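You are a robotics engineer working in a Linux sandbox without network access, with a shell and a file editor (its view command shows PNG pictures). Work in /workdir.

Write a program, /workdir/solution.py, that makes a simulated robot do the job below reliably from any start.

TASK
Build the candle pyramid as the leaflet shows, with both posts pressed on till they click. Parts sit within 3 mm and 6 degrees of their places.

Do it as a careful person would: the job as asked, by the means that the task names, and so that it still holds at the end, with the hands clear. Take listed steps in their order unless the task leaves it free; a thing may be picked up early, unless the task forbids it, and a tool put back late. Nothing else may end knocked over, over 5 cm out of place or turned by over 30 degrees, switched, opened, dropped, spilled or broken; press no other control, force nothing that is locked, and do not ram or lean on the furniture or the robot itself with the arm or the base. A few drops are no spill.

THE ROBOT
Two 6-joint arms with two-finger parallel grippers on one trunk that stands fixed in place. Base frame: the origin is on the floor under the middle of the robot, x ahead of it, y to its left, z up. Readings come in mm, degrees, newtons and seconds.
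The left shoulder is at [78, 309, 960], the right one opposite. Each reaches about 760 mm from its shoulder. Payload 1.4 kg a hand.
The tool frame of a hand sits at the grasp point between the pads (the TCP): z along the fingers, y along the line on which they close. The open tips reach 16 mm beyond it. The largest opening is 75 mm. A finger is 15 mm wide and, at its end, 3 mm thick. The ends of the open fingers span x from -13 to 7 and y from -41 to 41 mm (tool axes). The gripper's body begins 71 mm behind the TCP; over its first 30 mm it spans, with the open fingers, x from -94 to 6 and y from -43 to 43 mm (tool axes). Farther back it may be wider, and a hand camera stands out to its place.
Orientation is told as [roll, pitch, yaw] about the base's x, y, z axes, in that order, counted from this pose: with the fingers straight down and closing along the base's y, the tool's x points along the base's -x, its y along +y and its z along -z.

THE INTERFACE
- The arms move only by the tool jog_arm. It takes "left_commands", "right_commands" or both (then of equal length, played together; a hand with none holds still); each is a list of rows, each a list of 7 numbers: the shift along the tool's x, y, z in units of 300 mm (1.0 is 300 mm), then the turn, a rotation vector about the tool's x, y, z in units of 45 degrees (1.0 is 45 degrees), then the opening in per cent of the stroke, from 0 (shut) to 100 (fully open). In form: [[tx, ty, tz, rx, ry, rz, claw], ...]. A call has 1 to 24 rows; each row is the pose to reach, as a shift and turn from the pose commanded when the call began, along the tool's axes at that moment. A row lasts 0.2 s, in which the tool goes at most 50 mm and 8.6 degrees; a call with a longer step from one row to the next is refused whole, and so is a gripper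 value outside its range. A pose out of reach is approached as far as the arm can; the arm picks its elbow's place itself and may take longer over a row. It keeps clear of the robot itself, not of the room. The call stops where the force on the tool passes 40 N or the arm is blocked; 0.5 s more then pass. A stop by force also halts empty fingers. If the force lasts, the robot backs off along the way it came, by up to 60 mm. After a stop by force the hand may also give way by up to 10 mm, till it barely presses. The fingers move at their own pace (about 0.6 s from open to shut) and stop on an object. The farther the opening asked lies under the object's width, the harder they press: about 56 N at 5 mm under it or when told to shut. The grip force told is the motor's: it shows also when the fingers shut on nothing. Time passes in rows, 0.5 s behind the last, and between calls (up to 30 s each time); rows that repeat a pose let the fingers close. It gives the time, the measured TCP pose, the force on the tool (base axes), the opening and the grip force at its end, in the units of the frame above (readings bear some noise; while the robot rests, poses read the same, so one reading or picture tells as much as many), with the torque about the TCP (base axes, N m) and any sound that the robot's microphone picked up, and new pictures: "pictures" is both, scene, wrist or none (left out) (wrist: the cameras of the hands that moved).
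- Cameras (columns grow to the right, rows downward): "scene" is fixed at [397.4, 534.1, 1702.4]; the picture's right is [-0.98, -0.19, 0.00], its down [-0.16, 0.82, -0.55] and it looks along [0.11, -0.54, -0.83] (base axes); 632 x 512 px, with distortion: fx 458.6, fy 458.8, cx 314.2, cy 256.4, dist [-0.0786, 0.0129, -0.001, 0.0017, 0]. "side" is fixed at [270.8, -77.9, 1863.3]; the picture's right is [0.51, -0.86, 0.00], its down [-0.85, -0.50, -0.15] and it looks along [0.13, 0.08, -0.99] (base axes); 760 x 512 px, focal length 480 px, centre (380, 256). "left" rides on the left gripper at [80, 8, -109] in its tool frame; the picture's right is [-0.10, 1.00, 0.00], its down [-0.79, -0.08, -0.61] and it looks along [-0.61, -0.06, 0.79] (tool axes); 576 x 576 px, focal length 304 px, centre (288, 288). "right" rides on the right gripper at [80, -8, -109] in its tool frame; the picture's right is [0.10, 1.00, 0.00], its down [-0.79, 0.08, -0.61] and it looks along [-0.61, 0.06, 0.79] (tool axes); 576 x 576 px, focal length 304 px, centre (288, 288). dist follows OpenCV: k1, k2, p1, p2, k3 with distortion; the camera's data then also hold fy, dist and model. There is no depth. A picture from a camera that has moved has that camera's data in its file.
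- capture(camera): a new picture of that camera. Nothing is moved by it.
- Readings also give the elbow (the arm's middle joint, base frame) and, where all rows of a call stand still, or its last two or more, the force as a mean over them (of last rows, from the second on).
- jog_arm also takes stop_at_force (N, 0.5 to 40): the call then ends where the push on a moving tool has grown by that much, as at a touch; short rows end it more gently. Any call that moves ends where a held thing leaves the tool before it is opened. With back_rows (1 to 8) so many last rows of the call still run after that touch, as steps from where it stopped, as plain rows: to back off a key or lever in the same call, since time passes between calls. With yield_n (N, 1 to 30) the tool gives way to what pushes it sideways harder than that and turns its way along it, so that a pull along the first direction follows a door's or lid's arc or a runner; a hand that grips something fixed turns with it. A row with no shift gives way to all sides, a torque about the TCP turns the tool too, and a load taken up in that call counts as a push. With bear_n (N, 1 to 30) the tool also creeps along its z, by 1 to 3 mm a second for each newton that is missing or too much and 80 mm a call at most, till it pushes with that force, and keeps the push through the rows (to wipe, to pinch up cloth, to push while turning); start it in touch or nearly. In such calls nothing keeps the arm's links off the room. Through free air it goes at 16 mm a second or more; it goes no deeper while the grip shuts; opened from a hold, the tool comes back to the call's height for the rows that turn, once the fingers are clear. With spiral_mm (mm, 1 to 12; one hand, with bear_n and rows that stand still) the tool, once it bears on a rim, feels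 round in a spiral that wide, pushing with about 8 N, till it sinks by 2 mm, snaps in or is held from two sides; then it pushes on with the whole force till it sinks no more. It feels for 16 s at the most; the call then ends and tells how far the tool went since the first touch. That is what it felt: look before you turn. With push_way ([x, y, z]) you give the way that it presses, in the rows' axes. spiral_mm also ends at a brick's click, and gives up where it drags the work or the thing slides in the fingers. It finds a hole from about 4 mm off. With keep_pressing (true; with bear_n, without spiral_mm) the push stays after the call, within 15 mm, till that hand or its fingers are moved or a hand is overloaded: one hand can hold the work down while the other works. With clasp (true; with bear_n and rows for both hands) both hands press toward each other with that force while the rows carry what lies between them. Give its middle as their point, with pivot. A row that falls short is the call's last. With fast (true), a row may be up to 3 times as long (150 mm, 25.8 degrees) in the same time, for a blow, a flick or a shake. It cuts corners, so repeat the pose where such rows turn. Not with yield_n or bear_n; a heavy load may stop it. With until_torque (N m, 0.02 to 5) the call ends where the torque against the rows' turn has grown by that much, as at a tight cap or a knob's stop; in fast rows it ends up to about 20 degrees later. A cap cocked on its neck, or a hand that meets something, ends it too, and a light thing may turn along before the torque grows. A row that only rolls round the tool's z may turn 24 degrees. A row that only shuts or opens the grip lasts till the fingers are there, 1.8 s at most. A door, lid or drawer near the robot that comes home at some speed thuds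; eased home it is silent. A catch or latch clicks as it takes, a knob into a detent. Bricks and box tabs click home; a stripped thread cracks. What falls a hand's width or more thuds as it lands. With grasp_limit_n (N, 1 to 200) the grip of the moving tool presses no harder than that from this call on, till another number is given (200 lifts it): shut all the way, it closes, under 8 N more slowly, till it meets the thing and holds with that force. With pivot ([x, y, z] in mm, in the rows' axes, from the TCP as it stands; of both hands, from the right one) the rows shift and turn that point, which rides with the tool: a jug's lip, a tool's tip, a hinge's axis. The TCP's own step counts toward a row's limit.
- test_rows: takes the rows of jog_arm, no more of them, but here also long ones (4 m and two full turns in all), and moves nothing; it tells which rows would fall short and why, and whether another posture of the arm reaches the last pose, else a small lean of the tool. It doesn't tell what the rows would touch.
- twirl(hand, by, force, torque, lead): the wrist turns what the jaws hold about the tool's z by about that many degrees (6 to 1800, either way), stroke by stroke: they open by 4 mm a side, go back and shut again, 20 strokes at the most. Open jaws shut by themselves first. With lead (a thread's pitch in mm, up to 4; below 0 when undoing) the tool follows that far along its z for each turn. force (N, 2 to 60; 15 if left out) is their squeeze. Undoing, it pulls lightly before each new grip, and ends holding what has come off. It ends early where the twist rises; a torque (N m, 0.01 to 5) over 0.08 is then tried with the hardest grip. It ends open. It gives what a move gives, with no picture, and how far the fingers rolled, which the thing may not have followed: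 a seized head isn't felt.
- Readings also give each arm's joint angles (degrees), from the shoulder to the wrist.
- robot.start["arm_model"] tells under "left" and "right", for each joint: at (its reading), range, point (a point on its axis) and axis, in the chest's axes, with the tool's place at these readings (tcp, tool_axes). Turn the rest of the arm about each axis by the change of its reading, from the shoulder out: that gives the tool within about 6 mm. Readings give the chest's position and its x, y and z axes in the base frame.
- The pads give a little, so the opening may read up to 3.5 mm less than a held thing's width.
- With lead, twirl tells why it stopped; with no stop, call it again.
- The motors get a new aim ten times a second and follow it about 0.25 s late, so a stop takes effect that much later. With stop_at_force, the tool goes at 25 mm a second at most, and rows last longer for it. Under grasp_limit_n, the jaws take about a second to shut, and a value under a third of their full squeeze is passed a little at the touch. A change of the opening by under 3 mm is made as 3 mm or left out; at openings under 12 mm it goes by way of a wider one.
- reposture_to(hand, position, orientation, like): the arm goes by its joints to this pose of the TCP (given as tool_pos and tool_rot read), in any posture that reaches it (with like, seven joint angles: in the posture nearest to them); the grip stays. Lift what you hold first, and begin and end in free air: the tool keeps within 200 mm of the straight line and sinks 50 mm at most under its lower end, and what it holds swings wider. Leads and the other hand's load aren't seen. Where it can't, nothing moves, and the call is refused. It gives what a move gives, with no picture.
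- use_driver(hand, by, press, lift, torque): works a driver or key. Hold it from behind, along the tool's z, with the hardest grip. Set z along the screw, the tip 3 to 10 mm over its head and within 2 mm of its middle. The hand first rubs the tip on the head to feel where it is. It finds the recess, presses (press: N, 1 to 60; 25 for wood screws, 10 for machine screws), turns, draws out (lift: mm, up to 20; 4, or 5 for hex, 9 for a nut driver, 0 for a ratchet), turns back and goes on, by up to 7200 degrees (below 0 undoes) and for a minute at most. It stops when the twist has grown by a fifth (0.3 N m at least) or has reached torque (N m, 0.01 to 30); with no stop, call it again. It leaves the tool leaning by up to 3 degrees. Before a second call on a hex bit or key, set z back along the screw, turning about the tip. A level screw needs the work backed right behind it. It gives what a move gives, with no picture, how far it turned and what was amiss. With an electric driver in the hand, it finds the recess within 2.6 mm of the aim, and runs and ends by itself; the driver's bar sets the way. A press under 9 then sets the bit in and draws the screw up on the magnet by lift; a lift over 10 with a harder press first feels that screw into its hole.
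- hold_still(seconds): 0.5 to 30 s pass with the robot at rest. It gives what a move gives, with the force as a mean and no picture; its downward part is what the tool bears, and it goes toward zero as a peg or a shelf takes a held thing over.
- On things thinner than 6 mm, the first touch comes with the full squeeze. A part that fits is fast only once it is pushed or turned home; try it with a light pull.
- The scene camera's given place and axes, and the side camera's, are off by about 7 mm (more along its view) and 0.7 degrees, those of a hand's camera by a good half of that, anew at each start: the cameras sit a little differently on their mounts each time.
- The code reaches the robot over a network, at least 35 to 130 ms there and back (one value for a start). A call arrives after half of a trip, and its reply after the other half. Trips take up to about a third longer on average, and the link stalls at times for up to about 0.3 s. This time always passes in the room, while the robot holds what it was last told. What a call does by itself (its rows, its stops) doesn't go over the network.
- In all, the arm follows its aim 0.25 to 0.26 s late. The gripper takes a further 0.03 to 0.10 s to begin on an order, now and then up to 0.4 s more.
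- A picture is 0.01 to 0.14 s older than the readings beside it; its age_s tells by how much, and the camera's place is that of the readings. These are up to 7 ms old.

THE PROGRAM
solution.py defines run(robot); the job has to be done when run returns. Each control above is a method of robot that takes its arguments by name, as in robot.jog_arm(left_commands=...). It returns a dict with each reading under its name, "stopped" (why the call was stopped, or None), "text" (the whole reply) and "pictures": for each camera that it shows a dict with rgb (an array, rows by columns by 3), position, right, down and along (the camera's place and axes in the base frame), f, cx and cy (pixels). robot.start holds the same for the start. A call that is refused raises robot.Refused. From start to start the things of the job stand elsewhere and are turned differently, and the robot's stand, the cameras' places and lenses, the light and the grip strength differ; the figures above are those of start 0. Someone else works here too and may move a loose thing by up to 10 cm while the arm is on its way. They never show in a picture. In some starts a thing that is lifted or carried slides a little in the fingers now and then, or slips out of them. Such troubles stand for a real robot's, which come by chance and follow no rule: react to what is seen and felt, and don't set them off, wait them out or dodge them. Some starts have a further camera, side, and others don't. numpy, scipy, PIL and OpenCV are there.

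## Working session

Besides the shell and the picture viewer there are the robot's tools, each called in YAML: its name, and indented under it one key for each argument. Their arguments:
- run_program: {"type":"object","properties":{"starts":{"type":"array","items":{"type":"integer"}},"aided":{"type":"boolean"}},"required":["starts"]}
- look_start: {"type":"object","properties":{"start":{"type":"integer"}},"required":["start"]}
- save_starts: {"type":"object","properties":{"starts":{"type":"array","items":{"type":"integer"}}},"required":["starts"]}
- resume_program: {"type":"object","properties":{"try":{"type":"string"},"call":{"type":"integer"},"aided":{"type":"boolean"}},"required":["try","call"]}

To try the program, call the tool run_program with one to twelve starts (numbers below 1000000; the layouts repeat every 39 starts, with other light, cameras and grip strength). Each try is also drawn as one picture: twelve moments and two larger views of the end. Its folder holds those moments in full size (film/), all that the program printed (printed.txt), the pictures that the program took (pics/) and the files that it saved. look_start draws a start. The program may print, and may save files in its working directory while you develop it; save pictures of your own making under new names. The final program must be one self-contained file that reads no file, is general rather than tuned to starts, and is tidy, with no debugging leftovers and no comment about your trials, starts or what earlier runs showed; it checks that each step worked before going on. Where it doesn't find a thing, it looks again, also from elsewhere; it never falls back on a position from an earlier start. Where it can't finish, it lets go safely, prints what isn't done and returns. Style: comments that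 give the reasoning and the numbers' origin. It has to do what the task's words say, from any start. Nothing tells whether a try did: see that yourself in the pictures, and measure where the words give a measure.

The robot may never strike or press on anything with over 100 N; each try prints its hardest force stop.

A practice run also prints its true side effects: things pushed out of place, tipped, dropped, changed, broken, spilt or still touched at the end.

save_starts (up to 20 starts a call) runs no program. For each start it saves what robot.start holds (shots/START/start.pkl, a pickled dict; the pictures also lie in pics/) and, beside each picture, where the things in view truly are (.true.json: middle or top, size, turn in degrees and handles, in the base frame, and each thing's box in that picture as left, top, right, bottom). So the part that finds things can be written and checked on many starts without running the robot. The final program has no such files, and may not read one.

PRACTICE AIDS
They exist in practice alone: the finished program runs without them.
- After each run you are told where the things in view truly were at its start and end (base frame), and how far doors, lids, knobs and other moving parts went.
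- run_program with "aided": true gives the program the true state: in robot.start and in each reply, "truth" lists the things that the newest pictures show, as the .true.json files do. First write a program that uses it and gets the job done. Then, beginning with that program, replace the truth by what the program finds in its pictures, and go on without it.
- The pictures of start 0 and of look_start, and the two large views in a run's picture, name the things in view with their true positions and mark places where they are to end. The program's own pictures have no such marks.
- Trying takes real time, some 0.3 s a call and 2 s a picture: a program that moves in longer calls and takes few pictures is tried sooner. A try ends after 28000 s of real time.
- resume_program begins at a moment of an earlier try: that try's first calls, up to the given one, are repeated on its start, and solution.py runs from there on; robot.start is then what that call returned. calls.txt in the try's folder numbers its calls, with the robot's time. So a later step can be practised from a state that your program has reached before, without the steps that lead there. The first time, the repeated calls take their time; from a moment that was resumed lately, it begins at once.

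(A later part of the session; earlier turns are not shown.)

```bash
cd /workdir; cat src/30_shapes.py src/40_vision.py
```

```text
# --------------------------------------------------------------------------------------------
# The things' shapes. Sizes are in mm, measured by fitting these outlines to calibrated pictures.
# --------------------------------------------------------------------------------------------

TABLE, TRAY = 740.0, 749.0
# The slab that the arms stand on overhangs the table. Its size is as test_rows tells it.
SLAB_FRONT, SLAB_LEVELS = 160.0, np.array([795.0, 857.0])


def slab_distance(points):
    x, _, z = np.moveaxis(points, -1, 0)
    return np.hypot(np.maximum(x - SLAB_FRONT, 0), z - np.clip(z, *SLAB_LEVELS))


def behind_slab(points, eyes, margin):
    """Which sight lines pass through the slab, or within a margin before it."""
    ways = eyes - points
    parts = np.clip((SLAB_LEVELS - points[..., 2:]) / (ways[..., 2:] + 1e-9), 0, 1)
    return (points[..., :1] + parts * ways[..., :1] < SLAB_FRONT + margin).any(-1) & (
        points[..., 2] < SLAB_LEVELS[1])


def lathe(*profile, at=(0, 0), rims=(), drawn=True):
    """A turned piece: (radius, height) from the bottom up. Rims are further circles that show,
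    such as a bore's mouth. A piece that is not drawn only hides things and is kept clear of."""
    return np.array(profile, float), np.array([*at, 0.0]), rims, drawn


class Kind:
    """A shape, with its z axis up and its origin under it, prepared for drawing its outline.

    marks are heights on the axis around which, out to about patch, the thing shows a colour.
    rests are the leans at which it may lie, each with the origin's height over the ground."""

    def __init__(self, name, pieces, colour=None, marks=(), patch=6, rests=((0, 0),), block=None,
                 period=0):
        self.name, self.colour, self.marks, self.patch, self.rests = name, colour, marks, patch, rests
        self.period = period  # degrees after which the shape repeats about z; 0 if it is round
        cones, flanks, creases = [], [], []
        for profile, at, rims, drawn in pieces:
            for (r0, z0), (r1, z1) in zip(profile, profile[1:]):
                if z1 > z0:
                    slope = (r1 - r0) / (z1 - z0)
                    cones.append((*at[:2], z0, z1, r0, slope))
                    count = drawn * int((z1 - z0) ** 0.75 * 0.8 + 0.3)
                    flanks += [(*at[:2], z0 + rise, r0 + slope * rise, slope)
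                               for rise in (np.arange(count) + 0.5) * (z1 - z0) / max(count, 1)]
            sides = np.diff(np.r_[[[0, profile[0, 1]]], profile, [[0, profile[-1, 1]]]], axis=0)
            normals = sides[:, ::-1] * [1, -1] / norm(sides, axis=1)[:, None]
            if drawn:
                creases += [self.crease(at, *corner, *normals[i:i + 2])
                            for i, corner in enumerate(profile)]
            creases += [self.crease(at, *rim, (0, 1), (0, -1)) for rim in rims]
        if block:
            creases += self.block_edges(np.array(block, float))
        self.cones, self.flanks = np.array(cones), np.reshape(flanks, (-1, 5))
        self.creases = np.concatenate(creases) if creases else np.zeros((0, 4, 3))
        self.height = self.cones[:, 3].max()
        self.radii = self.cones[:, 4] + np.maximum(
            self.cones[:, 5] * (self.cones[:, 3] - self.cones[:, 2]), 0)
        self.radius = (norm(self.cones[:, :2], axis=1) + self.radii).max()
        # Points all over the surface, to keep a carried thing clear of others.
        self.skin = np.concatenate([
            circle(radius, 6 + int(radius / 2.5), z) + (x, y, 0) for x, y, z0, z1, r0, slope in cones
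            for z in np.linspace(z0, z1, 2 + int((z1 - z0) / 20))
            for radius in np.arange(r0 + slope * (z - z0), 0, -25)])

    @staticmethod
    def crease(at, radius, height, below, above):
        """Points of a circle, each with its tangent and the normals of the faces that meet there."""
        out, up = circle(1, int(10 * np.sqrt(radius))), np.array([0, 0, 1.0])
        return np.stack([at + radius * out + height * up, np.cross(up, out),
                         below[0] * out + below[1] * up, above[0] * out + above[1] * up], 1)

    @staticmethod
    def block_edges(size):
        edges, axes = [], np.eye(3)
        for i, j, k in ((0, 1, 2), (1, 2, 0), (2, 0, 1)):
            for a, b in ((1, 1), (1, -1), (-1, 1), (-1, -1)):
                middle = (a * axes[j] + b * axes[k] + axes[2]) * size / 2
                edges.append([(middle + axes[i] * size * part, axes[i] * a * b, a * axes[j], b * axes[k])
                              for part in np.linspace(-0.45, 0.45, int(size[i] ** 0.65))])
        return edges

    def outline(self, eye):
        """Points and tangents of the edges that face an eye: creases and the cones' contours."""
        points, tangents, first, second = np.swapaxes(self.creases, 0, 1)
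        faces = ((eye - points) * first).sum(1) > 0, ((eye - points) * second).sum(1) > 0
        convex = (np.cross(first, second) * tangents).sum(1) * np.where(self.period == 180, 0, 1) <= 1e-9
        sharp = (first * second).sum(1) < 0.85
        keep = (faces[0] ^ faces[1]) & convex | faces[0] & faces[1] & sharp
        toward = eye - self.flanks[:, :3]
        radius, slope = self.flanks[:, 3:4], self.flanks[:, 4:5]
        cosine = (radius + slope * toward[:, 2:]) / norm(toward[:, :2], axis=1, keepdims=True)
        grazed = abs(cosine[:, 0]) < 1
        points, tangents = [points[keep]], [tangents[keep]]
        for side in (-1, 1):
            angle = np.radians(bearing(toward)) + side * np.arccos(np.clip(cosine[:, 0], -1, 1))
            out = np.c_[np.cos(angle), np.sin(angle), 0 * angle]
            points.append((self.flanks[:, :3] + radius * out)[grazed])
            tangents.append((slope * out + [0, 0, 1])[grazed])
        return np.concatenate(points), np.concatenate(tangents)


RINGS = [(70, 55), (70, -55), (-70, 55), (-70, -55)]
POST_PEGS = [(0, 70), (0, -70)]
SINGER_PEGS = circle(33, 3)[:, :2]

BASE = Kind("base", [
    lathe((108, 6), (108, 18.7), (105, 22)),
    lathe((15.7, 22), (15.7, 27.5), (2.9, 27.5), (2.9, 40.4), (1.3, 42)),
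    *[lathe((15.55, 22), (15.55, 30), at=at, rims=[(12.3, 30)]) for at in RINGS],
    *[lathe((4, 22), (4, 34.5), (2.5, 36), at=at) for at in POST_PEGS]],
    "brass", marks=[27], patch=13, period=180)
CUP = Kind("cup", [lathe((10.3, 0), (10.3, 9), (17, 11), (17, 13), (9.6, 13), (9.6, 27.3),
                         rims=[(8, 27.3)])],
           "brass", marks=[13], patch=14, rests=[(0, 0), (54, 8.3), (115, 20.2), (28, 4.8)])
SINGER = Kind("singer", [lathe((9.5, 0), (8.8, 28.5), (5, 33.5), (6.8, 37.5), (6.4, 43.5), (8.4, 43.5),
                               (8.4, 44.6), (5.9, 44.6), (5.9, 51.8), rims=[(8.8, 28.5)])],
              "red", marks=[6, 18], patch=9, rests=[(0, 0), (90, 9.5), (60, 8.2)])
CANDLE = Kind("candle", [lathe((7, 0), (7, 62.5), (2, 72.7)), lathe((1, 72), (1, 78), drawn=False)],
              "brass", marks=[24, 40, 56], rests=[(0, 0), (90, 7)])
TURNTABLE = Kind("turntable", [
    lathe((50, 1.5), (50, 6.6)), lathe((8.8, 6.6), (8.8, 39.6), rims=[(6.8, 39.6)]),
    *[lathe((2.7, 6.6), (2.7, 14.7), (1.7, 15.7), at=at) for at in SINGER_PEGS]],
    "green", marks=[6], patch=40, period=120)
POST = Kind("post", [lathe((9.9, 0), (9.9, 32), (7.5, 35.5), (9.9, 40.5), (7.5, 46.5), (9.9, 50.2),
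                           (9.9, 150.3), (3.85, 150.3), (3.85, 167), (1.9, 170))],
            "wood", marks=[60, 90, 120, 145], rests=[(0, 0), (90, 9.9)])
BAR = Kind("bar", [
    lathe((7.3, 13.5), (7.3, 18), rims=[(5.8, 18)]),
    *[lathe((11.5, 0), (11.5, 13.5), at=(0, y), drawn=False, rims=[(4.15, 13.5)] * (abs(y) == 70))
      for y in (-76, -70, -52, -35, -17, 0, 17, 35, 52, 70, 76)]],
    "brass", marks=[17], block=(24, 172, 13.5), period=180)
SPINDLE = Kind("spindle", [lathe((2.35, 0), (2.35, 150), (6.8, 150), (6.8, 165.8), (2.2, 165.8),
                                 (2.2, 178.5), (1.1, 180.5))],
               "brass", marks=[158], rests=[(0, 0), (88, 2.4)])
FAN = Kind("fan", [lathe((13.7, 11.5), (13.7, 17.3), (8.6, 20.2), (8.6, 35.3), (4.9, 39.6)),
                   lathe((83, 0), (83, 11), drawn=False)], "red", marks=[18, 30], patch=10)
# The slender things come standing in or on wooden holders, which stay on the trays.
HOLDERS = {CANDLE: Kind("holder", [lathe((12, 0), (12, 14), drawn=False)]),
           POST: Kind("holder", [lathe((4, 0), (4, 13), drawn=False)]),
           SPINDLE: Kind("holder", [lathe((10.5, 0), (10.5, 40), drawn=False)])}


class Thing:
    def __init__(self, kind, pose):
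        self.kind, self.pose = kind, pose
        self.score, self.seen = 0.0, 0  # from the last fit
        self.host = self.seat = None  # once built in: the thing that it sits on, and where

    def middle(self):
        return carry(self.pose, (0, 0, self.kind.height / 2))

    def extent(self):
        return np.hypot(self.kind.radius, self.kind.height / 2)

    def hides(self, points, eye):
        """Which points' sight lines cut one of the cones, shrunk so that its own edges stay."""
        lengths = norm(eye - points, axis=1, keepdims=True)
        way = (eye - points) / lengths
        close = norm(np.cross(self.middle() - points, way), axis=1) < self.extent()
        if close.any():
            x, y, z0, z1, r0, slope = self.kind.cones.T
            px, py, pz = carry(inv(self.pose), points[close]).T[..., None]
            dx, dy, dz = (way[close] @ self.pose[:3, :3] + 1e-9).T[..., None]
            ends = (z0 + 0.1 - pz) / dz, (z1 - 0.1 - pz) / dz
            enter = np.maximum(np.minimum(*ends), 0.3)
            leave = np.minimum(np.maximum(*ends), lengths[close])
            px, py, r, dr = px - x, py - y, r0 - 0.35 + slope * (pz - z0), slope * dz
            a, b, c = dx * dx + dy * dy - dr * dr, px * dx + py * dy - r * dr, px * px + py * py - r * r
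            inside = [(a * s + 2 * b) * s + c < 0
                      for s in (enter, leave, np.clip(-b / (a + 1e-12), enter, leave))]
            close[close] = (np.any(inside, 0) & (leave > enter)).any(1)
        return close

    def distance(self, points):
        """From points to the thing, its cones taken as cylinders; negative inside."""
        x, y, z0, z1 = self.kind.cones.T[:4]
        px, py, pz = carry(inv(self.pose), points).T[..., None]
        out, beyond = np.hypot(px - x, py - y) - self.kind.radii, np.maximum(z0 - pz, pz - z1)
        return (np.hypot(np.maximum(out, 0), np.maximum(beyond, 0))
                + np.minimum(np.maximum(out, beyond), 0)).min(1)


def hand_spheres(width):
    """Groups of spheres (x, y, z, radius) that fill the hand, in the tool frame: two fingers, the
    body, the wrist and the camera on its stalk. The fingers were measured in side views."""
    finger = []
    for z in (14.5, 9, 2, -7, -18, -31, -46, -62):
        back, radius = [np.interp(z, (-62, -50, -10, 16), sizes)
                        for sizes in ((-90, -66, -30, -7), (13, 12.2, 3.7, 1.5))]
        finger += [(x, width / 2 + radius, z, radius)
                   for x in np.linspace(back + radius, 7 - radius, 4)]
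    body = [(x, y, -85, 20) for x in (-77, -44, -11) for y in (-27, 0, 27)]
    wrist = [(-44, 0, z, 32) for z in (-115, -145, -175)]
    camera = [(x, 0, -122, 7) for x in (0, 15, 30, 45, 60)] + [(87, 0, -118, 24)]
    return [np.array(group) for group in (finger, np.multiply(finger, (1, -1, 1, 1)), body, wrist, camera)]


def arm_spheres(arm, q, width):
    """The hand's groups and the forearm in the base frame, for one set of angles or a stack."""
    elbow, wrist, tool = arm.links(q)
    forearm = np.array([(x, 0, min(x, 60), 42) for x in (0, 50, 100, 150, 200, 245)])
    frames = [tool] * 5 + [elbow, wrist]
    groups = hand_spheres(width) + [forearm, np.array([(35, 0, 0, 40), (74, 0, 0, 42)])]
    return [(carry(frame, group[:, :3]), group[:, 3]) for frame, group in zip(frames, groups)]


# --------------------------------------------------------------------------------------------
# Pictures, and fitting outlines to them
# --------------------------------------------------------------------------------------------

def sample(image, pixels):
    """Values between the pixels of an image that is stored in thousandths."""
    return cv2.remap(image, pixels.astype(np.float32), None, cv2.INTER_LINEAR,
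                     borderMode=cv2.BORDER_REPLICATE) * np.float32(1e-3)


class Picture:
    """A hand camera's picture. Its pose starts as the arm's calibration has it."""

    def __init__(self, arm, raw, arms):
        self.arm, self.focal = arm, raw["f"]
        self.centre = np.array([raw["cx"], raw["cy"]]) - 0.5
        self.postures = {each: (each.q.copy(), each.width) for each in arms}
        # The square root evens out the contrast of edges in light and in shadow.
        tone = cv2.GaussianBlur(np.sqrt(raw["rgb"].astype(np.float32) + 4), (0, 0), 0.6)
        across, down = (cv2.Sobel(tone, -1, *order) / 8 for order in ((1, 0), (0, 1)))
        # Edge strength with its doubled direction, so that both polarities count alike.
        grain = cv2.GaussianBlur(np.dstack([(across ** 2 - down ** 2).sum(2),
                                            (2 * across * down).sum(2)]), (0, 0), 0.8)
        grain /= norm(grain, axis=2, keepdims=True) + 0.06
        self.tone, self.grain = np.int16(1000 * tone), np.int16(1000 * grain)
        self.refresh()

    def reckoned(self):
        return self.arm.links(self.postures[self.arm][0])[2] @ self.arm.mount

    def refresh(self):
        """Takes over the latest calibration, and masks what the arms cover."""
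        self.pose = self.reckoned()
        self.masked = np.zeros(self.tone.shape[:2], np.uint8)
        for arm, posture in self.postures.items():
            for centres, radii in arm_spheres(arm, *posture)[:4 if arm is self.arm else None]:
                corners = (centres[:, None] + (1.25 * radii + 1.2)[:, None, None]
                           * (circle(1, 8) @ self.pose[:3, :3].T)).reshape(-1, 3)
                pixels, depths = self.project(corners)
                if (depths > 15).sum() > 2:
                    hull = cv2.convexHull(pixels[depths > 15].round().astype(np.int32))
                    cv2.fillConvexPoly(self.masked, hull, 1)

    def project(self, points):
        local = (points - self.pose[:3, 3]) @ self.pose[:3, :3]
        return local[..., :2] / np.maximum(local[..., 2:], 1) * self.focal + self.centre, local[..., 2]

    def shows(self, points, things=()):
        pixels, depths = self.project(points)
        shown = (depths > 30) & ((pixels > 4) & (pixels < len(self.tone) - 5)).all(1)
        shown[shown] = self.masked[tuple(pixels[shown].round().astype(int).T[::-1])] == 0
        shown &= ~behind_slab(points, self.pose[:3, 3], 6)
        for thing in things:
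            shown[shown] = ~thing.hides(points[shown], self.pose[:3, 3])
        return shown

    def edges(self, thing, others):
        """A thing's visible edge points: places, pixels, normals in the picture, and the rates at
        which a shift in space moves them along these normals."""
        eye = self.pose[:3, 3]
        points, tangents = thing.kind.outline(carry(inv(thing.pose), eye))
        points, tangents = carry(thing.pose, points), tangents @ thing.pose[:3, :3].T
        way = (thing.middle() - eye) / norm(thing.middle() - eye)
        shown = self.shows(points, [thing] + [
            other for other in others if other is not thing
            and norm(np.cross(other.middle() - eye, way)) < other.extent() + thing.extent()])
        points, tangents = points[shown], tangents[shown]
        pixels, depths = self.project(points)
        planes = np.cross(points - eye, tangents)
        planes /= norm(planes @ self.pose[:3, :2], axis=1, keepdims=True) + 1e-9
        return points, pixels, planes @ self.pose[:3, :2], planes * self.focal / depths[:, None]

    def search(self, pixels, normals, spread):
        """For each point the offset of the likeliest edge along its normal, and its weight."""
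        offsets = np.arange(-int(5 * spread + 4), int(5 * spread + 5)) / 2
        line = pixels[:, None] + normals[:, None] * offsets[:, None]
        sideways = normals[:, None, ::-1] * [1, -1]
        tones = sum(sample(self.tone, line + side * sideways) for side in (-1, 0, 1)) / 3
        slopes = norm(tones[:, 3:] - tones[:, :-3], axis=2) / 1.5
        before, slope, after = slopes[:, :-2], slopes[:, 1:-1], slopes[:, 2:]
        peak = (slope >= before) & (slope > after)
        places = offsets[2:-3] + 0.25 + 0.25 * peak * (before - after) / np.minimum(
            before - 2 * slope + after, -1e-6)
        best = np.arange(len(pixels)), (peak * slope * np.exp(-0.5 * (places / spread) ** 2)).argmax(1)
        strength = (peak * slope)[best] ** 2
        return places[best], strength / (strength + 0.25)


def fit(pictures, things, movers, others, spreads=(3, 2, 1.5, 1, 1)):
    """Moves things and cameras till the things' outlines lie on the pictures' edges.

    Each mover is (members, frame, sigmas): its members move as one, and sigmas say how far it may
    be off along and about the frame's axes. Each thing is told how many points of its outline
    were seen, and as its score the share of them that meet an edge: 0.5 to 0.8 in a true fit."""
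    prior = np.concatenate([sigmas for _, _, sigmas in movers]).astype(float) ** -2
    frames, total = [frame for _, frame, _ in movers], np.zeros(len(prior))
    for spread in spreads:
        rows, offsets, weights, owners = [], [], [], []
        for picture in pictures:
            for number, thing in enumerate(things):
                points, pixels, normals, rates = picture.edges(thing, others)
                if len(points):
                    offset, weight = picture.search(pixels, normals, spread)
                    rows.append(np.hstack([
                        ((thing in members) - (picture in members)) * np.c_[
                            rates @ frame[:3, :3],
                            np.radians(np.cross(points - frame[:3, 3], rates)) @ frame[:3, :3]]
                        for (members, _, _), frame in zip(movers, frames)]))
                    offsets, weights, owners = [*offsets, offset], [*weights, weight], [
                        *owners, np.full(len(points), number)]
        if not rows:
            for thing in things:
                thing.score, thing.seen = 0.0, 0
            return
        rows, offsets, weights, owners = map(np.concatenate, (rows, offsets, weights, owners))
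        step = np.zeros(len(prior))
        for _ in range(5):
            trust = weights / (1 + ((offsets - rows @ step) / (0.4 * spread)) ** 2) / spread ** 2
            step = np.linalg.solve(rows.T @ (rows * trust[:, None]) + np.diag(prior),
                                   rows.T @ (trust * offsets) - prior * total)
        total += step
        for index, (members, _, _) in enumerate(movers):
            moved = frames[index] @ nudged(np.eye(4), step[6 * index:6 * index + 6], np.zeros(3))
            for member in members:
                member.pose = moved @ inv(frames[index]) @ member.pose
            frames[index] = moved
    hits = weights * (abs(offsets - rows @ step) < 0.8)
    for number, thing in enumerate(things):
        thing.seen = (owners == number).sum()
        thing.score = hits[owners == number].sum() / (thing.seen + 10)


def snap(pictures, thing, others, steps=8, levels=(0,)):
    """Shifts a thing over the ground to where its outline best meets edges of the same direction.
    This reaches farther than fit(). Returns the mean agreement."""
    views = [(picture, *picture.edges(thing, others)[1:]) for picture in pictures]
    nearest = min(norm(picture.pose[:3, 3] - thing.middle()) for picture in pictures)
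    shifts = np.arange(-steps, steps + 1) * nearest / 180
    grid = np.stack(np.meshgrid(shifts, shifts, levels), -1).reshape(-1, 3)
    votes, count = np.zeros(len(grid)), 10
    for picture, pixels, normals, _ in views:
        if len(pixels):
            moves = picture.project(thing.middle() + grid)[0] - picture.project(thing.middle())[0]
            doubled = np.c_[normals[:, 0] ** 2 - normals[:, 1] ** 2, 2 * normals.prod(1)]
            votes += np.maximum((sample(picture.grain, pixels + moves[:, None]) * doubled).sum(2), 0).sum(1)
            count += len(pixels)
    best = np.argmax(votes - 1e-3 * norm(grid, axis=1))
    thing.pose = shift(*grid[best]) @ thing.pose
    return votes[best] / count
```

```bash
cd /workdir; cat src/50_finding.py; cat src/70_plan.py
```

```text
# --------------------------------------------------------------------------------------------
# Calibrating, and finding things
# --------------------------------------------------------------------------------------------

# Middle and half width of each material in (log red/green, log blue/green), the table being grey.
COLOURS = {"brass": ((0.32, -0.88), (0.34, 0.5)), "red": ((1.2, 0.0), (0.55, 0.35)),
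           "green": ((-0.5, -0.3), (0.36, 0.25)), "wood": ((0.36, -0.27), (0.2, 0.18)),
           "grey": ((0.0, 0.0), (0.12, 0.12))}
GROUND_LEVEL = (TABLE + TRAY) / 2
GROUND = np.stack(np.broadcast_arrays(*np.ogrid[130:780:3, -620:620:3], GROUND_LEVEL), -1)


def hues(picture, points):
    tones = picture.tone[tuple(picture.project(points)[0].round().astype(int).T[::-1])]
    rgb = (tones / 1000) ** 2 - 3
    return np.log(rgb[:, ::2] / rgb[:, 1:2])


def balance_colours(arm, pictures, base):
    """Takes the bare table around the base as the camera's grey."""
    points = carry(base.pose, circle(BASE.radius + 14, 120))
    arm.grey = np.median(np.concatenate(
        [hues(each, points[each.shows(points, [base])]) for each in pictures if each.arm is arm]), 0)


def votes(pictures, points, colour, things=()):
    """For each point, how many pictures show the colour there, and how many show the point."""
    middle, width = COLOURS[colour]
    ayes, views = np.zeros((2, len(points)))
    for picture in pictures:
        shown = picture.shows(points, things)
        if shown.any():
            views += shown
            ayes[shown] += norm((hues(picture, points[shown]) - picture.arm.grey - middle) / width, axis=1) < 1
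    return ayes, views


def find_mount(arm, pictures):
    """Corrects the camera's place on the hand by where it sees the open fingers' tips. In the
    brightest of several pictures the fingers alone stay dark."""
    left, top, zoom = 130, 200, 4
    tone = np.max([each.tone[top:top + 130, left:-left].mean(2) for each in pictures], 0)
    tone = cv2.resize(tone, None, fx=zoom, fy=zoom, interpolation=cv2.INTER_CUBIC)
    dark = tone < np.percentile(tone, (5, 60)) @ (0.6, 0.4)
    _, labels, stats, _ = cv2.connectedComponentsWithStats(dark.astype(np.uint8))
    tips = []
    for label in 1 + np.argsort(-stats[1:, cv2.CC_STAT_AREA])[:2]:
        blob = np.argwhere(labels == label)[:, ::-1]
        tips.append(list((blob[blob[:, 1] < blob[:, 1].min() + 3 * zoom].mean(0) + 0.5) / zoom - 0.5))
    tips = (np.array(sorted(tips)) + (left, top) - pictures[0].centre) / pictures[0].focal

    def misses(step):
        local = carry(inv(shift(*step) @ arm.given_mount), [(5.5, -39.3, 15.3), (5.5, 39.3, 15.3)])
        return (local[:, :2] / local[:, 2:] - tips).ravel()
    arm.mount = shift(*least_squares(misses, np.zeros(3)).x) @ arm.given_mount


def calibrate(arms, sightings, base):
    """Fits the joints' errors, the trunk's pose and the base's place to the poses in which the
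    cameras saw the base. The table is level, and its height is TABLE, by definition.
    Returns each sighting's misfit, in units of its expected error."""
    mounts, start = [arm.mount for arm in arms], base.pose
    # Expected values and their spread. The task tells of 2 to 6 degrees in all at the hand, and of
    # 0.4 degrees for a camera; the arms' weight leans the trunk by about a degree.
    usual = np.r_[[*np.zeros(6), *SAG, 0, 0, 0] * 2, 0, 0, 0, 0, -0.9, 0, 0, 0, 0]
    sigmas = np.r_[[*[3] * 6, *[0.4] * 6] * 2, 30, 30, 8, 0.3, 0.4, 3, 200, 200, 30]
    typical = angles(1, hand_pose(([250, 250, 450, 450], [100, 400, 100, 400], 790), 0, 10))

    def misses(values):
        trunk = nudged(np.eye(4), values[24:30], np.array([0, 0, 960]))
        for arm, mount, own in zip(arms, mounts, values[:24].reshape(2, 12)):
            arm.flaws, arm.trunk = own[:9], trunk
            arm.mount = nudged(mount, np.r_[0, 0, 0, own[9:]], np.zeros(3))
        base.pose = shift(*values[-3:-1]) @ start @ turn("z", values[-1])
        # A sighting is good to about 0.7 mm and 0.15 degrees, the gears' play included.
        errors = np.ravel([gap(picture.reckoned() @ seen, base.pose, base.pose[:3, 3])
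                           / ([0.7] * 3 + [0.15] * 3) for picture, seen in sightings])
        # The fingertips lie within some mm of their readings; this ties the frame to the robot's.
        strays = [(arm.links(typical)[2] - links(arm.sign, typical)[2])[:, :2, 3] for arm in arms]
        return np.r_[errors / (1 + (errors / 3) ** 2) ** 0.25, np.ravel(strays) / 8,
                     (values - usual) / sigmas]
    best = least_squares(misses, usual, x_scale=sigmas).x
    return norm(misses(best)[:6 * len(sightings)].reshape(-1, 6), axis=1) / np.sqrt(6)


def rest_poses(kind, rest, place):
    """The ways in which a thing may lie in one of its rests with its marks over a place."""
    tilt, rise = rest
    yaws = np.arange(0, 360, 15) if tilt else np.arange(0, kind.period or 1, 340 / kind.radius)
    poses = turn("z", yaws) @ turn("y", tilt)
    poses[:, :3, 3] = place - carry(poses, [(0, 0, np.mean(kind.marks))])[:, 0]
    poses[:, 2, 3] = place[2] + rise
    return poses


def resting(thing, across=6, up=2, tilt=None):
    """The mover for a thing that rests on the ground; one that stands is close to level."""
    tilt = tilt or (1.5 if lean(thing.pose) < 5 else 12)
    return [thing], shift(*thing.middle()), (across, across, up, tilt, tilt, 10)


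def candidates(pictures, kind, ground, count):
    """Places on the ground over which the pictures agree on the kind's colour: so many of the best
    for a thing that stands, then those for one that lies flat."""
    places = []
    for marks in [kind.marks] + [[rise] for tilt, rise in kind.rests if tilt > 85 and kind is not CUP]:
        ayes, views = np.mean([votes(pictures, ground.reshape(-1, 3) + (0, 0, mark), kind.colour)
                               for mark in marks], 0)
        share = (ayes / (views + 0.5)).reshape(GROUND.shape[:2])
        # A patch of the right size stands out from its surroundings; a cloth of that colour doesn't.
        share = (cv2.GaussianBlur(share, (0, 0), kind.patch / 5)
                 - cv2.GaussianBlur(share, (0, 0), kind.patch * 0.8))
        peaks = (share == cv2.dilate(share, np.ones((11, 11)))) & (share > 0.04)
        places += list(ground[peaks][np.argsort(-share[peaks])][:count])
    return places


def sight_base(picture, guess=None):
    """The base's pose as one picture shows it, though the camera may be 7 degrees off."""
    best = Thing(BASE, None)
    for place in candidates([picture], BASE, GROUND, 10) if guess is None else [None]:
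        tries = [Thing(BASE, pose) for pose in ([guess] if place is None else
                                                rest_poses(BASE, (0, -4.5), place)[::4])]
        for thing in sorted(tries, key=lambda thing: -snap([picture], thing, []))[:2]:
            fit([picture], [thing], [resting(thing, 30, 30, 6)], [], (8, 6, 5, 4, 3, 2, 1.5, 1, 1))
            thing.score *= min(thing.seen / 350, 1)
            best = max(best, thing, key=lambda thing: thing.score)
        if best.score > 0.55:
            break
    return best


def plausible(pictures, thing, others):
    """1 if a thing shows its colour and has table or tray around it, as folds of cloth have not."""
    patch = np.concatenate([circle(thing.kind.patch, 12, mark) for mark in thing.kind.marks])
    ayes, views = votes(pictures, carry(thing.pose, patch), thing.kind.colour, others)
    around = circle(thing.extent() + 10, 24, GROUND_LEVEL) + thing.middle() * (1, 1, 0)
    bare, seen = np.sum([votes(pictures, around, colour, [thing, *others]) for colour in ("grey", "wood")], (0, 2))
    return min(ayes.sum() / (views.sum() + 1) / 0.2, 1) * min((2 * bare + 4) / (seen + 4) / 0.75, 1) ** 2


def refine(pictures, thing, others):
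    """Fits a resting thing to pictures whose cameras may each be a little off."""
    pictures = [copy(picture) for picture in pictures]
    cameras = [([each], each.pose, (1, 1, 0.5, 0.1, 0.1, 0.1)) for each in pictures] * (len(pictures) > 1)
    fit(pictures, [thing], [resting(thing), *cameras], others)


def nearest(pictures, point, others):
    """The four closest pictures that show a point."""
    return sorted((each for each in pictures if each.shows(point[None], others)[0]),
                  key=lambda each: norm(each.pose[:3, 3] - point))[:4]


def recognise(pictures, kind, place, others):
    """The best reading of what the nearest pictures show at a place as a thing of this kind."""
    pictures = nearest(pictures, place + (0, 0, np.mean(kind.marks)), others)
    best = Thing(kind, shift(*place))
    for rest in kind.rests if pictures else []:
        tries = [Thing(kind, pose) for pose in rest_poses(kind, rest, place)]
        hiding = others + [Thing(HOLDERS[kind], shift(*place[:2], TRAY))
                           for _ in range(kind in HOLDERS and not rest[0])]
        levels = TABLE - GROUND_LEVEL, TRAY - GROUND_LEVEL
        for thing in sorted(tries, key=lambda thing: -snap(pictures, thing, hiding, 7, levels))[:3]:
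            refine(pictures, thing, hiding)
            thing.score *= min(thing.seen / 150, 1) * plausible(pictures, thing, hiding)
            # Even with one side up on a tray's edge, a small thing leans by over 17 degrees.
            if thing.score > best.score and not (rest[0] and lean(thing.pose) < 17):
                best = thing
        if best.score > 0.55 and not rest[0]:
            break
    return best


# --------------------------------------------------------------------------------------------
# Planning: which arm holds a thing how, and where it is put down on the way
# --------------------------------------------------------------------------------------------

# Per kind: the height of the grip on the axis, how far toward the fingertips that point lies, the
# thickness there, and a cost for the less secure grips.
GRIPS = {CUP: [(21, 10, 19.2, 0), (24, 10.5, 19.2, 0.3), (12, 8, 34, 1), (12, 11, 34, 1.5),
               (4, 11, 20.6, 2)],
         TURNTABLE: [(29, 7, 17.6, 0)],
         SINGER: [(20, 8, 18.2, 0), (25, 9, 17.8, 0.3), (23, 12, 18, 0.6), (10, 11, 18.6, 1.5)],
         CANDLE: [(50, 7, 14, 0), (52, 12, 14, 1)],
         POST: [(130, 4, 19.8, 0), (105, 4, 19.8, 0.4), (130, 11, 19.8, 1)],
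         BAR: [(8, 10, 24, 0), (10, 10, 24, 0.2), (12, 10, 24, 0.5)],
         SPINDLE: [(160, 10, 13.6, 0), (160, 12, 13.6, 0.6)],
         FAN: [(28, 9, 17.2, 0), (30.5, 10, 17.2, 0.3)]}
GAP = 6  # the least room between an open finger and the thing
HOVER = 20  # between the fingertips and a thing's top, or a thing and its seat, at the first look
EXTRA_MOVE = 5  # the cost of putting a thing down and taking it anew


class Holds:
    """The ways to hold a kind. A hold fixes the tool to the thing, but for a spin about the thing's
    axis, which is chosen anew at each place. pads is the point of the tool that meets the thing."""

    def __init__(self, kind):
        def hold(height, beyond, width, cost, pitch, yaw=0, roll=0, offset=0, aside=0):
            pads = shift(aside, 0, beyond)
            tool = (shift(0, offset, height) @ turn("z", yaw) @ turn("y", -pitch) @ turn("z", roll)
                    @ FINGERS_DOWN @ inv(pads))
            hand = np.concatenate(hand_spheres(width + 4))
            room = (Thing(kind, np.eye(4)).distance(carry(tool, hand[:, :3])) - hand[:, 3]).min()
            return [(tool, pads[:3, 3], width, cost)] * bool(room > 0.7 or aside)
        pitches = range(-148, 149, 4) if len(kind.rests) > 1 else range(-40, 61, 4)
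        holds = [hold(*grip, pitch) for grip in GRIPS[kind] for pitch in pitches]
        if kind is BAR:
            # Across its width, at some offset along it. Far from the arms that is out of reach; then
            # the fingertips' lower corners pinch its bush, which can be done from any side.
            holds = [hold(*grip, cost + (offset / 60) ** 2, pitch, 90, offset=offset)
                     for *grip, cost in GRIPS[kind] for pitch in pitches for offset in range(-60, 61, 20)]
            holds += [hold(16, 14.5, 14.6, 2.5, pitch, yaw, aside=4)
                      for yaw in range(0, 180, 12) for pitch in range(24, 53, 4)]
        if kind in (CUP, SINGER):  # by their ends, to get them out of a corner
            holds += [hold(kind.height / 2, 10, np.ptp(carry(turn("y", pitch), kind.skin)[:, 0]), 3, pitch, roll=roll)
                      for pitch in (range(54, 115, 12) if kind is CUP else [90]) for roll in (-90, 90)]
        self.tools, self.pads, self.widths, self.costs = map(np.array, zip(*chain(*holds)))
        self.spins = turn("z", np.arange(0, 360, 180 if kind is BAR else 12))


HOLDS = {kind: Holds(kind) for kind in GRIPS}


def levelled(pose):
    """A round thing's pose, spun about its axis so that its y axis is level."""
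    return shift(*pose[:3, 3]) @ turn("z", bearing(pose[:, 2])) @ turn("y", lean(pose))


def rise_over(thing, pose, tools):
    """How far above its grip the hand waits, so that the fingertips are over the thing's top."""
    top = carry(pose, thing.kind.skin)[:, 2].max()
    return np.maximum(top - tools[..., 2, 3], 5) + 12 + HOVER


def raised(tools, rise):
    """Tool poses lifted by rise. Near the slab they also back away, along the gap of the fingers."""
    way = np.cross(tools[..., :3, 1], (0, 0, 1))
    away = way[..., 0] * np.clip(SLAB_FRONT + 60 - tools[..., 0, 3], 0, 45)
    return shift(away * way[..., 0], away * way[..., 1], rise) @ tools


def pose_costs(bench, arm, thing, tools, rises, widths):
    """How awkward it is to come down to tool poses: 0 is ideal, and 5 is worth a detour."""
    q, allowed = arm.angles(tools)
    high, reached = arm.angles(raised(tools, rises))
    # Near its joints' limits, and with the elbow nearly straight, an arm is hard to steer.
    slack = np.min([q - LOWEST, HIGHEST - q, high - LOWEST, HIGHEST - high], 0) / (8, 8, 25, 8, 20, 12)
    costs = 2 * (np.maximum(1 - slack, 0) ** 2).sum(1) + ((q[:, 4] - 90) / 70) ** 2 + (q[:, 5] / 130) ** 2
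    costs += ((lean(tools @ FINGERS_DOWN) - 10) / 40) ** 2
    for failed in bench.failed:  # after a failure, rather try from another side
        costs += 2.5 * np.exp(-(norm((tools - failed) * (2, 2, 2, 1 / 30), axis=(1, 2)) ** 2))
    costs[~(allowed & reached)] = np.inf
    for postures in (q, high, (q + high) / 2):
        for width in np.unique(widths):
            pick = np.isfinite(costs) & (widths == width)
            if pick.any():
                things, ground = bench.clearance(arm, postures[pick], width, thing)
                costs[pick] += 3 * np.maximum(1 - things / 14, 0) ** 2 + np.maximum(1 - ground / 4, 0) ** 2
                # In a tight spot the fingers can open 3 mm less, and a tip may brush the ground.
                costs[pick] += np.where((things < -1.5) | (ground < -3), np.inf, 15 * (things < 2.5))
    return costs


def efforts(bench, arm, thing, pose, depth=None, only=slice(None)):
    """Per hold, the cost of having it on a thing at a pose, and the tool pose that goes with it.
    depth is how far the thing is to be lowered into a seat; None means that it is to be taken."""
    holds = HOLDS[thing.kind]
    tools = (pose if thing.kind.period else levelled(pose)) @ holds.spins @ holds.tools[only, None]
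    costs = np.full(tools.shape[:2], np.inf)
    tried = (tools[..., 2, 2] < -0.17) & ~behind_slab(
        pose[:3, 3], (shift(z=17) @ tools @ arm.mount)[..., :3, 3], 12)
    if tried.any():
        widths = np.broadcast_to(holds.widths[only, None], costs.shape)[tried] + 2 * GAP
        rises = np.maximum(rise_over(thing, pose, tools[tried]), (depth or 0) + HOVER)
        costs[tried] = pose_costs(bench, arm, thing, tools[tried], rises, widths)
    if thing.kind is POST and depth:  # a long lever folds the soft wrist before the post clicks
        costs += (norm((tools - arm.links(arm.angles(tools)[0])[1])[..., :2, 3], axis=2) / 150) ** 4
    best = np.arange(len(costs)), costs.argmin(1)
    return costs[best], tools[best]


def stops(bench, thing, rest, count):
    """Poses in which a thing could be put down in one of its rests, at so many places: on bare,
    flat ground, well spread, and best where there is much room and both arms reach."""
    tilt, rise = rest
    places = GROUND[::4, ::4][bench.room[::4, ::4] > (thing.extent() if tilt else thing.kind.radius) + 12]
    places[:, 2] = bench.floor[cell(places)]
    room = np.min([other.distance(places + (0, 0, height)) for other in bench.besides(thing)
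                   for height in (5, 20)] + [places[:, 0] - SLAB_FRONT - 40], 0) - thing.kind.radius
    merits = np.minimum(room, 60) - norm(abs(places[:, :2]) - (350, 200), axis=1) / 8
    for _ in range(count):
        if (room > 15).any():
            place = places[np.where(room > 15, merits, -np.inf).argmax()]
            room[norm(places - place, axis=1) < 60] = 0
            for yaw in range(0, 360, 45) if tilt else range(0, 180, 30) if thing.kind is BAR else [0]:
                pose = turn("z", yaw) @ turn("y", tilt)
                middle = carry(pose, (0, 0, thing.kind.height / 2))
                yield shift(*place + (-middle[0], -middle[1], rise)) @ pose


def plan(bench, things, goal, depth):
    """The first move of the cheapest way to get one of some like things to a goal pose, as (thing,
    arm, hold, stop). stop is None if the move ends at the goal; stops are tried if that is poor."""
    def both(thing, pose, depth):
        return np.array([efforts(bench, arm, thing, pose, depth)[0] for arm in bench.arms]
                        ) + HOLDS[thing.kind].costs / 2
    kind, end = things[0].kind, both(things[0], goal, depth)
    # A thing that is still in a hand goes on from there.
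    starts = [(arm.load, np.where(np.outer([each is arm for each in bench.arms],
                                           np.arange(end.shape[1]) == arm.hold), 0, np.inf))
              for arm in bench.arms if arm.load]
    thing, start = min(starts or [(thing, both(thing, thing.pose, None)) for thing in things],
                       key=lambda pair: (pair[1] + np.minimum(end, 7)).min()
                       - 20 * (lean(pair[0].pose) > 15))  # lying things first: they need more room
    # The spindle can't stand without its holder. The longer the search, the less is asked.
    further = chain(stops(bench, thing, kind.rests[0], 30 * (kind is not SPINDLE)),
                    *[stops(bench, thing, rest, 10) for rest in kind.rests[1:3 if kind is CUP else 2]])
    poses, tables, totals = [None], [end], (start + end)[None]
    while np.isfinite(start.min() + end.min()) and totals.min() > 8 + len(poses) / 5:
        batch = list(islice(further, 8))
        if not batch:
            break
        poses += batch
        tables += [both(thing, pose, 0) for pose in batch]
        onward = np.r_[0, np.full(len(poses) - 1, np.inf)]
        for _ in range(3):
            arriving = (tables + onward[:, None, None]).min(0)
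            onward[1:] = EXTRA_MOVE + (tables + arriving).min((1, 2))[1:]
        totals = start + tables + onward[:, None, None]
    trace("plan", thing.kind.name, thing.middle(), lean(thing.pose), totals.min())
    if not np.isfinite(totals.min()):
        raise Hitch(f"no arm can bring a {kind.name} to its place")
    stop, side, hold = np.unravel_index(totals.argmin(), totals.shape)
    return thing, bench.arms[side], hold, poses[stop]
```

```bash
cd /workdir; cat src/60_bench.py
```

```text
# --------------------------------------------------------------------------------------------
# The bench: what stands where, and how the arms get about
# --------------------------------------------------------------------------------------------

# Large things come first, as they hide the small ones.
PARTS = {TURNTABLE: 1, FAN: 1, POST: 2, SPINDLE: 1, CANDLE: 4, BAR: 1, SINGER: 3, CUP: 4}
# Hand poses (x, y, yaw, tilt) from which the left camera covers its half of the table.
SURVEY = [(250, 370, 55, 0), (350, 390, 15, 10), (450, 370, 5, 25), (450, 190, -15, 25),
          (360, 170, -15, 10), (260, 170, -72, 0), (235, 170, -12, 0), (240, 350, -65, 0),
          (260, 330, 0, 0)]
SURVEY_HEIGHTS = (985, 1030, 1085)  # at the first, the tips pass 35 mm over the spindle
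PARKED = np.array([-20.0, -22, 112, 62, 90, 0])
WALL = 615  # the bench stands in a corner; its wall is about 650 mm to the right of the base
MARGIN = 22  # kept in fast moves, which stray by up to about 10 mm


def cell(points):
    """Index into maps of the GROUND grid."""
    index = np.round((points[..., :2] - GROUND[0, 0, :2]) / 3).astype(int)
    return tuple(np.moveaxis(np.clip(index, 0, np.subtract(GROUND.shape[:2], 1)), -1, 0))


def spheres(arm, q, width, loaded=True):
    """All of an arm's spheres and the points of its load, as centres and radii."""
    groups = arm_spheres(arm, q, width)
    if arm.load and loaded:
        skin = arm.load.kind.skin
        groups.append((carry(arm.links(q)[2] @ arm.grip, skin), np.zeros(len(skin))))
    return np.concatenate([c for c, _ in groups], -2), np.concatenate([r for _, r in groups])


class Bench:
    def __init__(self, robot):
        self.robot, self.arms = robot, [Arm(robot, side) for side in ("left", "right")]
        self.things, self.base = [], None
        self.floor, self.room = np.full(GROUND.shape[:2], TRAY), np.zeros(GROUND.shape[:2])
        self.unknown = TRAY + SPINDLE.height - 5  # how high things not yet found may reach
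        self.wall, self.back = -510, np.inf  # the room's limits to the right and ahead
        self.tours = 0
        self.handled = None  # the part that is being worked on
        self.aimed, self.failed = np.eye(4), []  # tool poses: the last tried, and those that failed

    def other(self, arm):
        return self.arms[arm is self.arms[0]]

    def built(self):
        return [self.base] + [thing for thing in self.things if thing.host]

    def loose(self, kind):
        return [thing for thing in self.things if thing.kind is kind and not thing.host]

    def missing(self, kind):
        return PARTS[kind] - sum(thing.kind is kind for thing in self.things)

    def besides(self, thing):
        return [other for other in self.things if other is not thing]

    def look(self, arm):
        raw = self.robot.capture(camera=arm.side)["pictures"][arm.side]
        arm.note_pose(camera_pose(raw) @ inv(arm.given_mount))
        if arm.load:
            arm.load.pose = arm.tool @ arm.grip
        return Picture(arm, raw, self.arms)

    def clearance(self, arm, q, width, handled=None):
        """For a stack of postures, the distances from things and from the ground; the robot's own
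        parts count as things. In planning for a thing to be handled, that thing, any load and the
        other arm, which can make way, are left out."""
        centres, radii = spheres(arm, q, width, not handled)
        x, y, z = np.moveaxis(centres, -1, 0)
        # The robot guards the slab by its own readings, and by the aim, which leads by up to 9 mm.
        read = carry(links(arm.sign, q)[2] @ inv(arm.links(q)[2]), centres)
        slab = np.minimum(slab_distance(centres) - 4, slab_distance(read) - 9)
        shoulders = np.maximum(np.hypot(x - 60, abs(y) - 300) - 60, z - 1020)
        room = np.minimum((np.minimum(np.minimum(slab, shoulders), y - self.wall) - radii).min(1), 30)
        for thing in set(self.things) - {handled, arm.load}:
            reach = thing.extent() + room[:, None] + radii
            near = cdist([thing.middle()], centres.reshape(-1, 3)).reshape(reach.shape) < reach
            if near.any():
                postures, parts = near.nonzero()
                np.minimum.at(room, postures, thing.distance(centres[near]) - radii[parts])
        if not handled:
            other = self.other(arm)
            room = np.minimum(room, apart((centres, radii), spheres(other, other.q, other.width)))
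        return room, (z - radii - np.maximum(self.floor[cell(centres)], self.unknown)).min(1)

    def free(self, arm, q):
        """The room that an arm as it is, with its load, would have in a stack of postures."""
        return np.minimum(*self.clearance(arm, q, arm.width))

    def route(self, arm, goal):
        """The shortest chain of joint-space lines to a posture that keeps the margin, or as much
        of it as its ends allow. Lines are only checked once a shortest chain uses them."""
        ends = np.array([arm.q, goal])
        tools, rooms = arm.links(ends)[2], self.free(arm, ends)
        lifted, allowed = arm.angles(shift(z=np.array([[15, 35, 60, 100, 150, 210]]).T) @ tools)
        bent = (ends[:, None] + list(product((-14, 0, 14), (-45, -28, -14, -5), (-20, 0, 20, 40),
                                             (-30, 0, 30), [0], [0]))).reshape(-1, 6)
        vias = np.r_[lifted[allowed], bent[((bent > LOWEST) & (bent < HIGHEST)).all(1)]]

        def clear(q):
            away = cdist(arm.links(q)[2][:, :3, 3], tools[:, :3, 3])
            return self.free(arm, q) > np.minimum((rooms - 1.5 + 0.12 * away).min(1), MARGIN)
        nodes = np.r_[ends, vias[clear(vias)]]
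        places = arm.links(nodes)[2][:, :3, 3]
        lengths = cdist(places, places) + 2 * cdist(nodes, nodes)
        costs, checked = lengths + 80, set()
        for _ in range(600):
            before, path = dijkstra(costs, indices=0, return_predecessors=True)[1], [1]
            while path[0] > 0:
                path.insert(0, before[path[0]])
            if path[0] < 0:
                break
            for i, j in sorted(set(zip(path, path[1:])) - checked):
                if not clear(np.linspace(nodes[i], nodes[j], 3 + int(lengths[i, j] / 14))).all():
                    costs[i, j] = costs[j, i] = np.inf
                    break
                checked.add((i, j))
            else:
                return nodes[path[1:]]
        raise Hitch(f"the {arm.side} arm finds no clear way")

    def travel(self, arm, goal, rest=3):
        *vias, goal = self.route(arm, goal)
        for q in vias:
            arm.follow([q], 36)
        arm.follow([goal], 36, rest)

    def park(self, arm):
        if abs(arm.q - PARKED).max() > 5:
            self.travel(arm, PARKED, rest=0)

    def viewpoints(self, arm, target, ranges):
        """Free postures in which the camera has a target in the part of its picture that the
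        fingers leave open."""
        yaw, tilt, far, above, aside = np.transpose(list(product(
            np.arange(-130, 71, 12) * arm.sign, range(-8, 73, 10), ranges, (14, 27), (-18, 0, 18))))
        tools = hand_pose((0, 0, 0), yaw, tilt)
        eyes = tools @ arm.mount @ turn("x", above) @ turn("y", aside)
        tools[:, :3, 3] = target - eyes[:, :3, 2] * far[:, None] - eyes[:, :3, 3]
        q, allowed = arm.angles(tools)
        allowed &= ~behind_slab(target, (tools @ arm.mount)[:, :3, 3], 25)
        # Behind the kit stands the leaflet, which leans back by 30 degrees.
        allowed &= (carry(tools, [(0, 0, 0), (-94, 0, -85)]) @ (1, 0, -0.58) < self.back - 0.58 * TABLE).all(1)
        return q[allowed][self.free(arm, q[allowed]) > MARGIN + 3]

    def best_view(self, arm, points, ranges, beside=None, spare=None):
        """Goes to where the camera sees most of some points, from close by and across the sight
        line from an earlier camera. spare is a posture that the other arm is going to take."""
        target, other = points.mean(0), self.other(arm)
        q = self.viewpoints(arm, target, ranges)
        if spare is not None:
            q = q[apart(spheres(arm, q, arm.width), spheres(other, spare, STROKE)) > MARGIN]
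        eyes = (arm.links(q)[2] @ arm.mount)[:, :3, 3]
        starts, ends = np.tile(points, (len(q), 1)), np.repeat(eyes, len(points), 0)
        hidden = np.any([thing.hides(starts, ends) for thing in self.things], 0)
        ways = (ends - starts) / norm(ends - starts, axis=1, keepdims=True)
        for centres, radii in arm_spheres(other, other.q, other.width):
            along = np.maximum(ways @ centres.T - (ways * starts).sum(1, keepdims=True), 0)
            hidden |= (cdist(starts, centres) ** 2 - along ** 2 < (1.25 * radii + 2) ** 2).any(1)
        ranges = norm(eyes - target, axis=1)
        merits = (1.05 - hidden.reshape(len(q), len(points)).mean(1)) / ranges
        if beside is not None:
            merits *= 0.1 + norm(np.cross(eyes - target, beside - target), axis=1) / ranges / norm(beside - target)
        q = q[np.argsort(-merits * (1 - norm(q - arm.q, axis=1) / 1500))]
        for _ in range(8):
            if len(q):
                with suppress(Hitch):
                    return self.travel(arm, q[0])
                q = q[norm(q - q[0], axis=1) > 30]
        raise Hitch(f"the {arm.side} camera finds no viewpoint")

    def inspect(self, place):
        """Close pictures of a place from two sides, as far as the nearer arm gets there."""
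        arm, pictures = self.arms[int(place[1] < 0)], []
        self.park(self.other(arm))
        with suppress(Hitch):
            for _ in range(2):
                self.best_view(arm, place + circle(22, 8), (200, 250, 310, 380),
                               pictures[0].pose[:3, 3] if pictures else None)
                pictures.append(self.look(arm))
        return pictures

    def tour(self):
        """Pictures of the whole table, from higher up if the hand holds something long. Each
        further tour looks from somewhat other poses."""
        pictures, veer = [], (0, 18, -18)[self.tours % 3]
        self.tours += 1
        for arm in self.arms:
            self.park(self.other(arm))
            for x, y, yaw, tilt in SURVEY:
                q, allowed = arm.angles(hand_pose((x, (y - veer) * arm.sign, SURVEY_HEIGHTS),
                                                  (yaw + veer) * arm.sign, tilt))
                with suppress(Hitch):
                    for posture in q[allowed & (self.free(arm, q) > MARGIN)][:1]:
                        self.travel(arm, posture)
                        pictures.append(self.look(arm))
        return pictures

    def sight(self, pictures, sightings):
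        """Adds the base's pose in each picture that shows it well, and calibrates by them all.
        Returns the arm of each sighting that agrees with the outcome."""
        for picture in pictures:
            picture.refresh()
            if self.base and not picture.shows(self.base.middle() + circle(70, 8)).any():
                continue
            seen = sight_base(picture, self.base.pose if self.things else None)
            if seen.score > 0.5:
                self.base = self.base or Thing(BASE, shift(*seen.pose[:2, 3], TABLE)
                                               @ turn("z", bearing(seen.pose[:, 0])))
                flipped = seen.pose[:3, 0] @ self.base.pose[:3, 0] < 0
                sightings[picture] = inv(picture.pose) @ seen.pose @ turn("z", 180 * flipped)
        if not sightings:
            raise Hitch("the pyramid's base is not to be seen")
        misfits = calibrate(self.arms, sightings.items(), self.base)
        trace("sight", len(misfits), misfits, self.base.pose[:3, 3])
        self.things = [self.base]
        return [picture.arm for picture, misfit in zip(sightings, misfits) if misfit < 2]

    def survey(self):
        """Calibrates both arms on the base, then finds the parts and the trays."""
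        self.things, self.base = [], None
        pictures, sightings = self.tour(), {}
        for arm in self.arms:
            find_mount(arm, [each for each in pictures if each.arm is arm])
        self.sight(pictures, sightings)
        self.wall = self.base.pose[1, 3] - WALL
        for arm in self.arms[::-1]:
            self.park(self.other(arm))
            # Postures that differ as much as can be tell the joints' errors apart.
            choice = self.viewpoints(arm, self.base.middle(), (300, 350, 410))
            chosen = [choice[np.argmin(norm(choice - choice.mean(0), axis=1))]]
            while len(chosen) < 6:
                scale = np.array([2, 2, 2, 1, 1, 0.6])
                chosen.append(choice[cdist(choice * scale, chosen * scale).min(1).argmax()])
            while chosen:
                with suppress(Hitch):
                    self.travel(arm, chosen.pop(cdist([arm.q], chosen).argmin()))
                    pictures.append(self.look(arm))
        for _ in range(2):
            agreeing = self.sight([each for each in pictures if each not in sightings], sightings)
        if min(map(agreeing.count, self.arms)) < 5 or len(agreeing) < 0.8 * len(sightings):
            raise Hitch("the views of the base do not agree")
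        for picture in pictures:
            picture.refresh()
        for arm in self.arms:
            balance_colours(arm, pictures, self.base)
        self.find_parts(pictures, 0.09)
        self.map_floor(pictures)
        self.back = max(thing.middle()[0] + thing.kind.radius for thing in self.things)

    def find_parts(self, pictures, doubt):
        for kind in PARTS:
            if self.missing(kind):
                self.unknown = TRAY + max(each.height for each in PARTS if self.missing(each))
                self.find(pictures, kind, doubt)
        self.unknown = 0

    def find(self, pictures, kind, doubt):
        """Adds the best matches for those things of a kind that are not accounted for. A match
        that lies, or that passes by less than doubt, is looked at from close by first."""
        def vacant(point):
            return all(thing.distance(point[None])[0] > 1 for thing in self.things)

        def accept(match):
            trace("found", kind.name, match.middle(), lean(match.pose), match.score)
            self.things.append(match)
            if kind in HOLDERS and lean(match.pose) < 10:
                self.things.append(Thing(HOLDERS[kind], shift(*match.pose[:2, 3], TRAY)))
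        passing = 0.36 if kind.colour == "brass" else 0.5  # gleaming things show fewer edges
        ground, matches = GROUND.copy(), []
        ground[norm(GROUND - self.base.middle(), axis=2) < BASE.radius, 2] += 22  # the base's top
        for place in candidates(pictures, kind, ground, self.missing(kind) + 12):
            if self.missing(kind) and vacant(place + (0, 0, np.mean(kind.marks))):
                match = recognise(pictures, kind, place, self.things)
                if match.score > passing + 2 * doubt and lean(match.pose) < 10 and vacant(match.middle()):
                    accept(match)
                elif match.score > 0.15:
                    matches.append(match)
        doubtful = [match for match in matches if match.score < passing + doubt or lean(match.pose) > 10]
        looks = self.missing(kind) + 3
        while self.missing(kind) and matches:
            match = max(matches, key=lambda thing: thing.score)
            matches.remove(match)
            if not vacant(match.middle()):
                continue
            if match in doubtful and looks:
                looks -= 1
                mark = carry(match.pose, (0, 0, np.mean(kind.marks)))
                pictures += self.inspect(mark)
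                place = np.r_[mark[:2], ground[cell(mark)][2]]
                matches.append(recognise(pictures, kind, place, self.things))
            elif match.score > passing:
                accept(match)

    def map_floor(self, pictures):
        """Tells trays from table by colour; hidden ground is taken to be like the nearest seen."""
        shares = []
        for colour, height in (("grey", TABLE), ("wood", TRAY)):
            ayes, views = votes(pictures, GROUND.reshape(-1, 3) + (0, 0, height - GROUND_LEVEL), colour, self.things)
            shares.append(cv2.GaussianBlur((ayes / (views + 0.3)).reshape(GROUND.shape[:2]), (0, 0), 0.8))
        table, tray = shares[0] > 0.55, cv2.morphologyEx(
            np.uint8(shares[1] > 0.45), cv2.MORPH_OPEN, np.ones((4, 4))) > 0
        hidden = cv2.dilate(np.uint8(views.reshape(table.shape) < 1), np.ones((5, 5))) > 0
        strange = cv2.morphologyEx(np.uint8(~(table | tray | hidden)), cv2.MORPH_OPEN, np.ones((5, 5))) > 0
        tray = tray[tuple(distance_transform_edt(~(table | tray), return_indices=True)[1])]
        self.floor = np.where(cv2.dilate(np.uint8(tray), np.ones((2, 2))), TRAY, TABLE)
        # The room's floor may look like the table, so only the ground among the things is trusted.
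        rims = np.concatenate([thing.middle() + circle(thing.kind.radius + 25, 16) for thing in self.things])
        among = cv2.fillConvexPoly(np.zeros(tray.shape, np.uint8),
                                   cv2.convexHull(np.int32(cell(rims)[::-1]).T), 1) > 0
        # How far the ground around each place is flat and bare.
        self.room = 3 * sum(distance_transform_edt(among & ~strange & level) for level in (tray, ~tray))


def apart(first, second):
    """The least distance between a stack of sphere sets and one other set, less a berth of 15 mm."""
    (centres, radii), (others, sizes) = first, second
    pairs = cdist(centres.reshape(-1, 3), others) - sizes
    return (pairs.min(1).reshape(centres.shape[:2]) - radii).min(1) - 15
```

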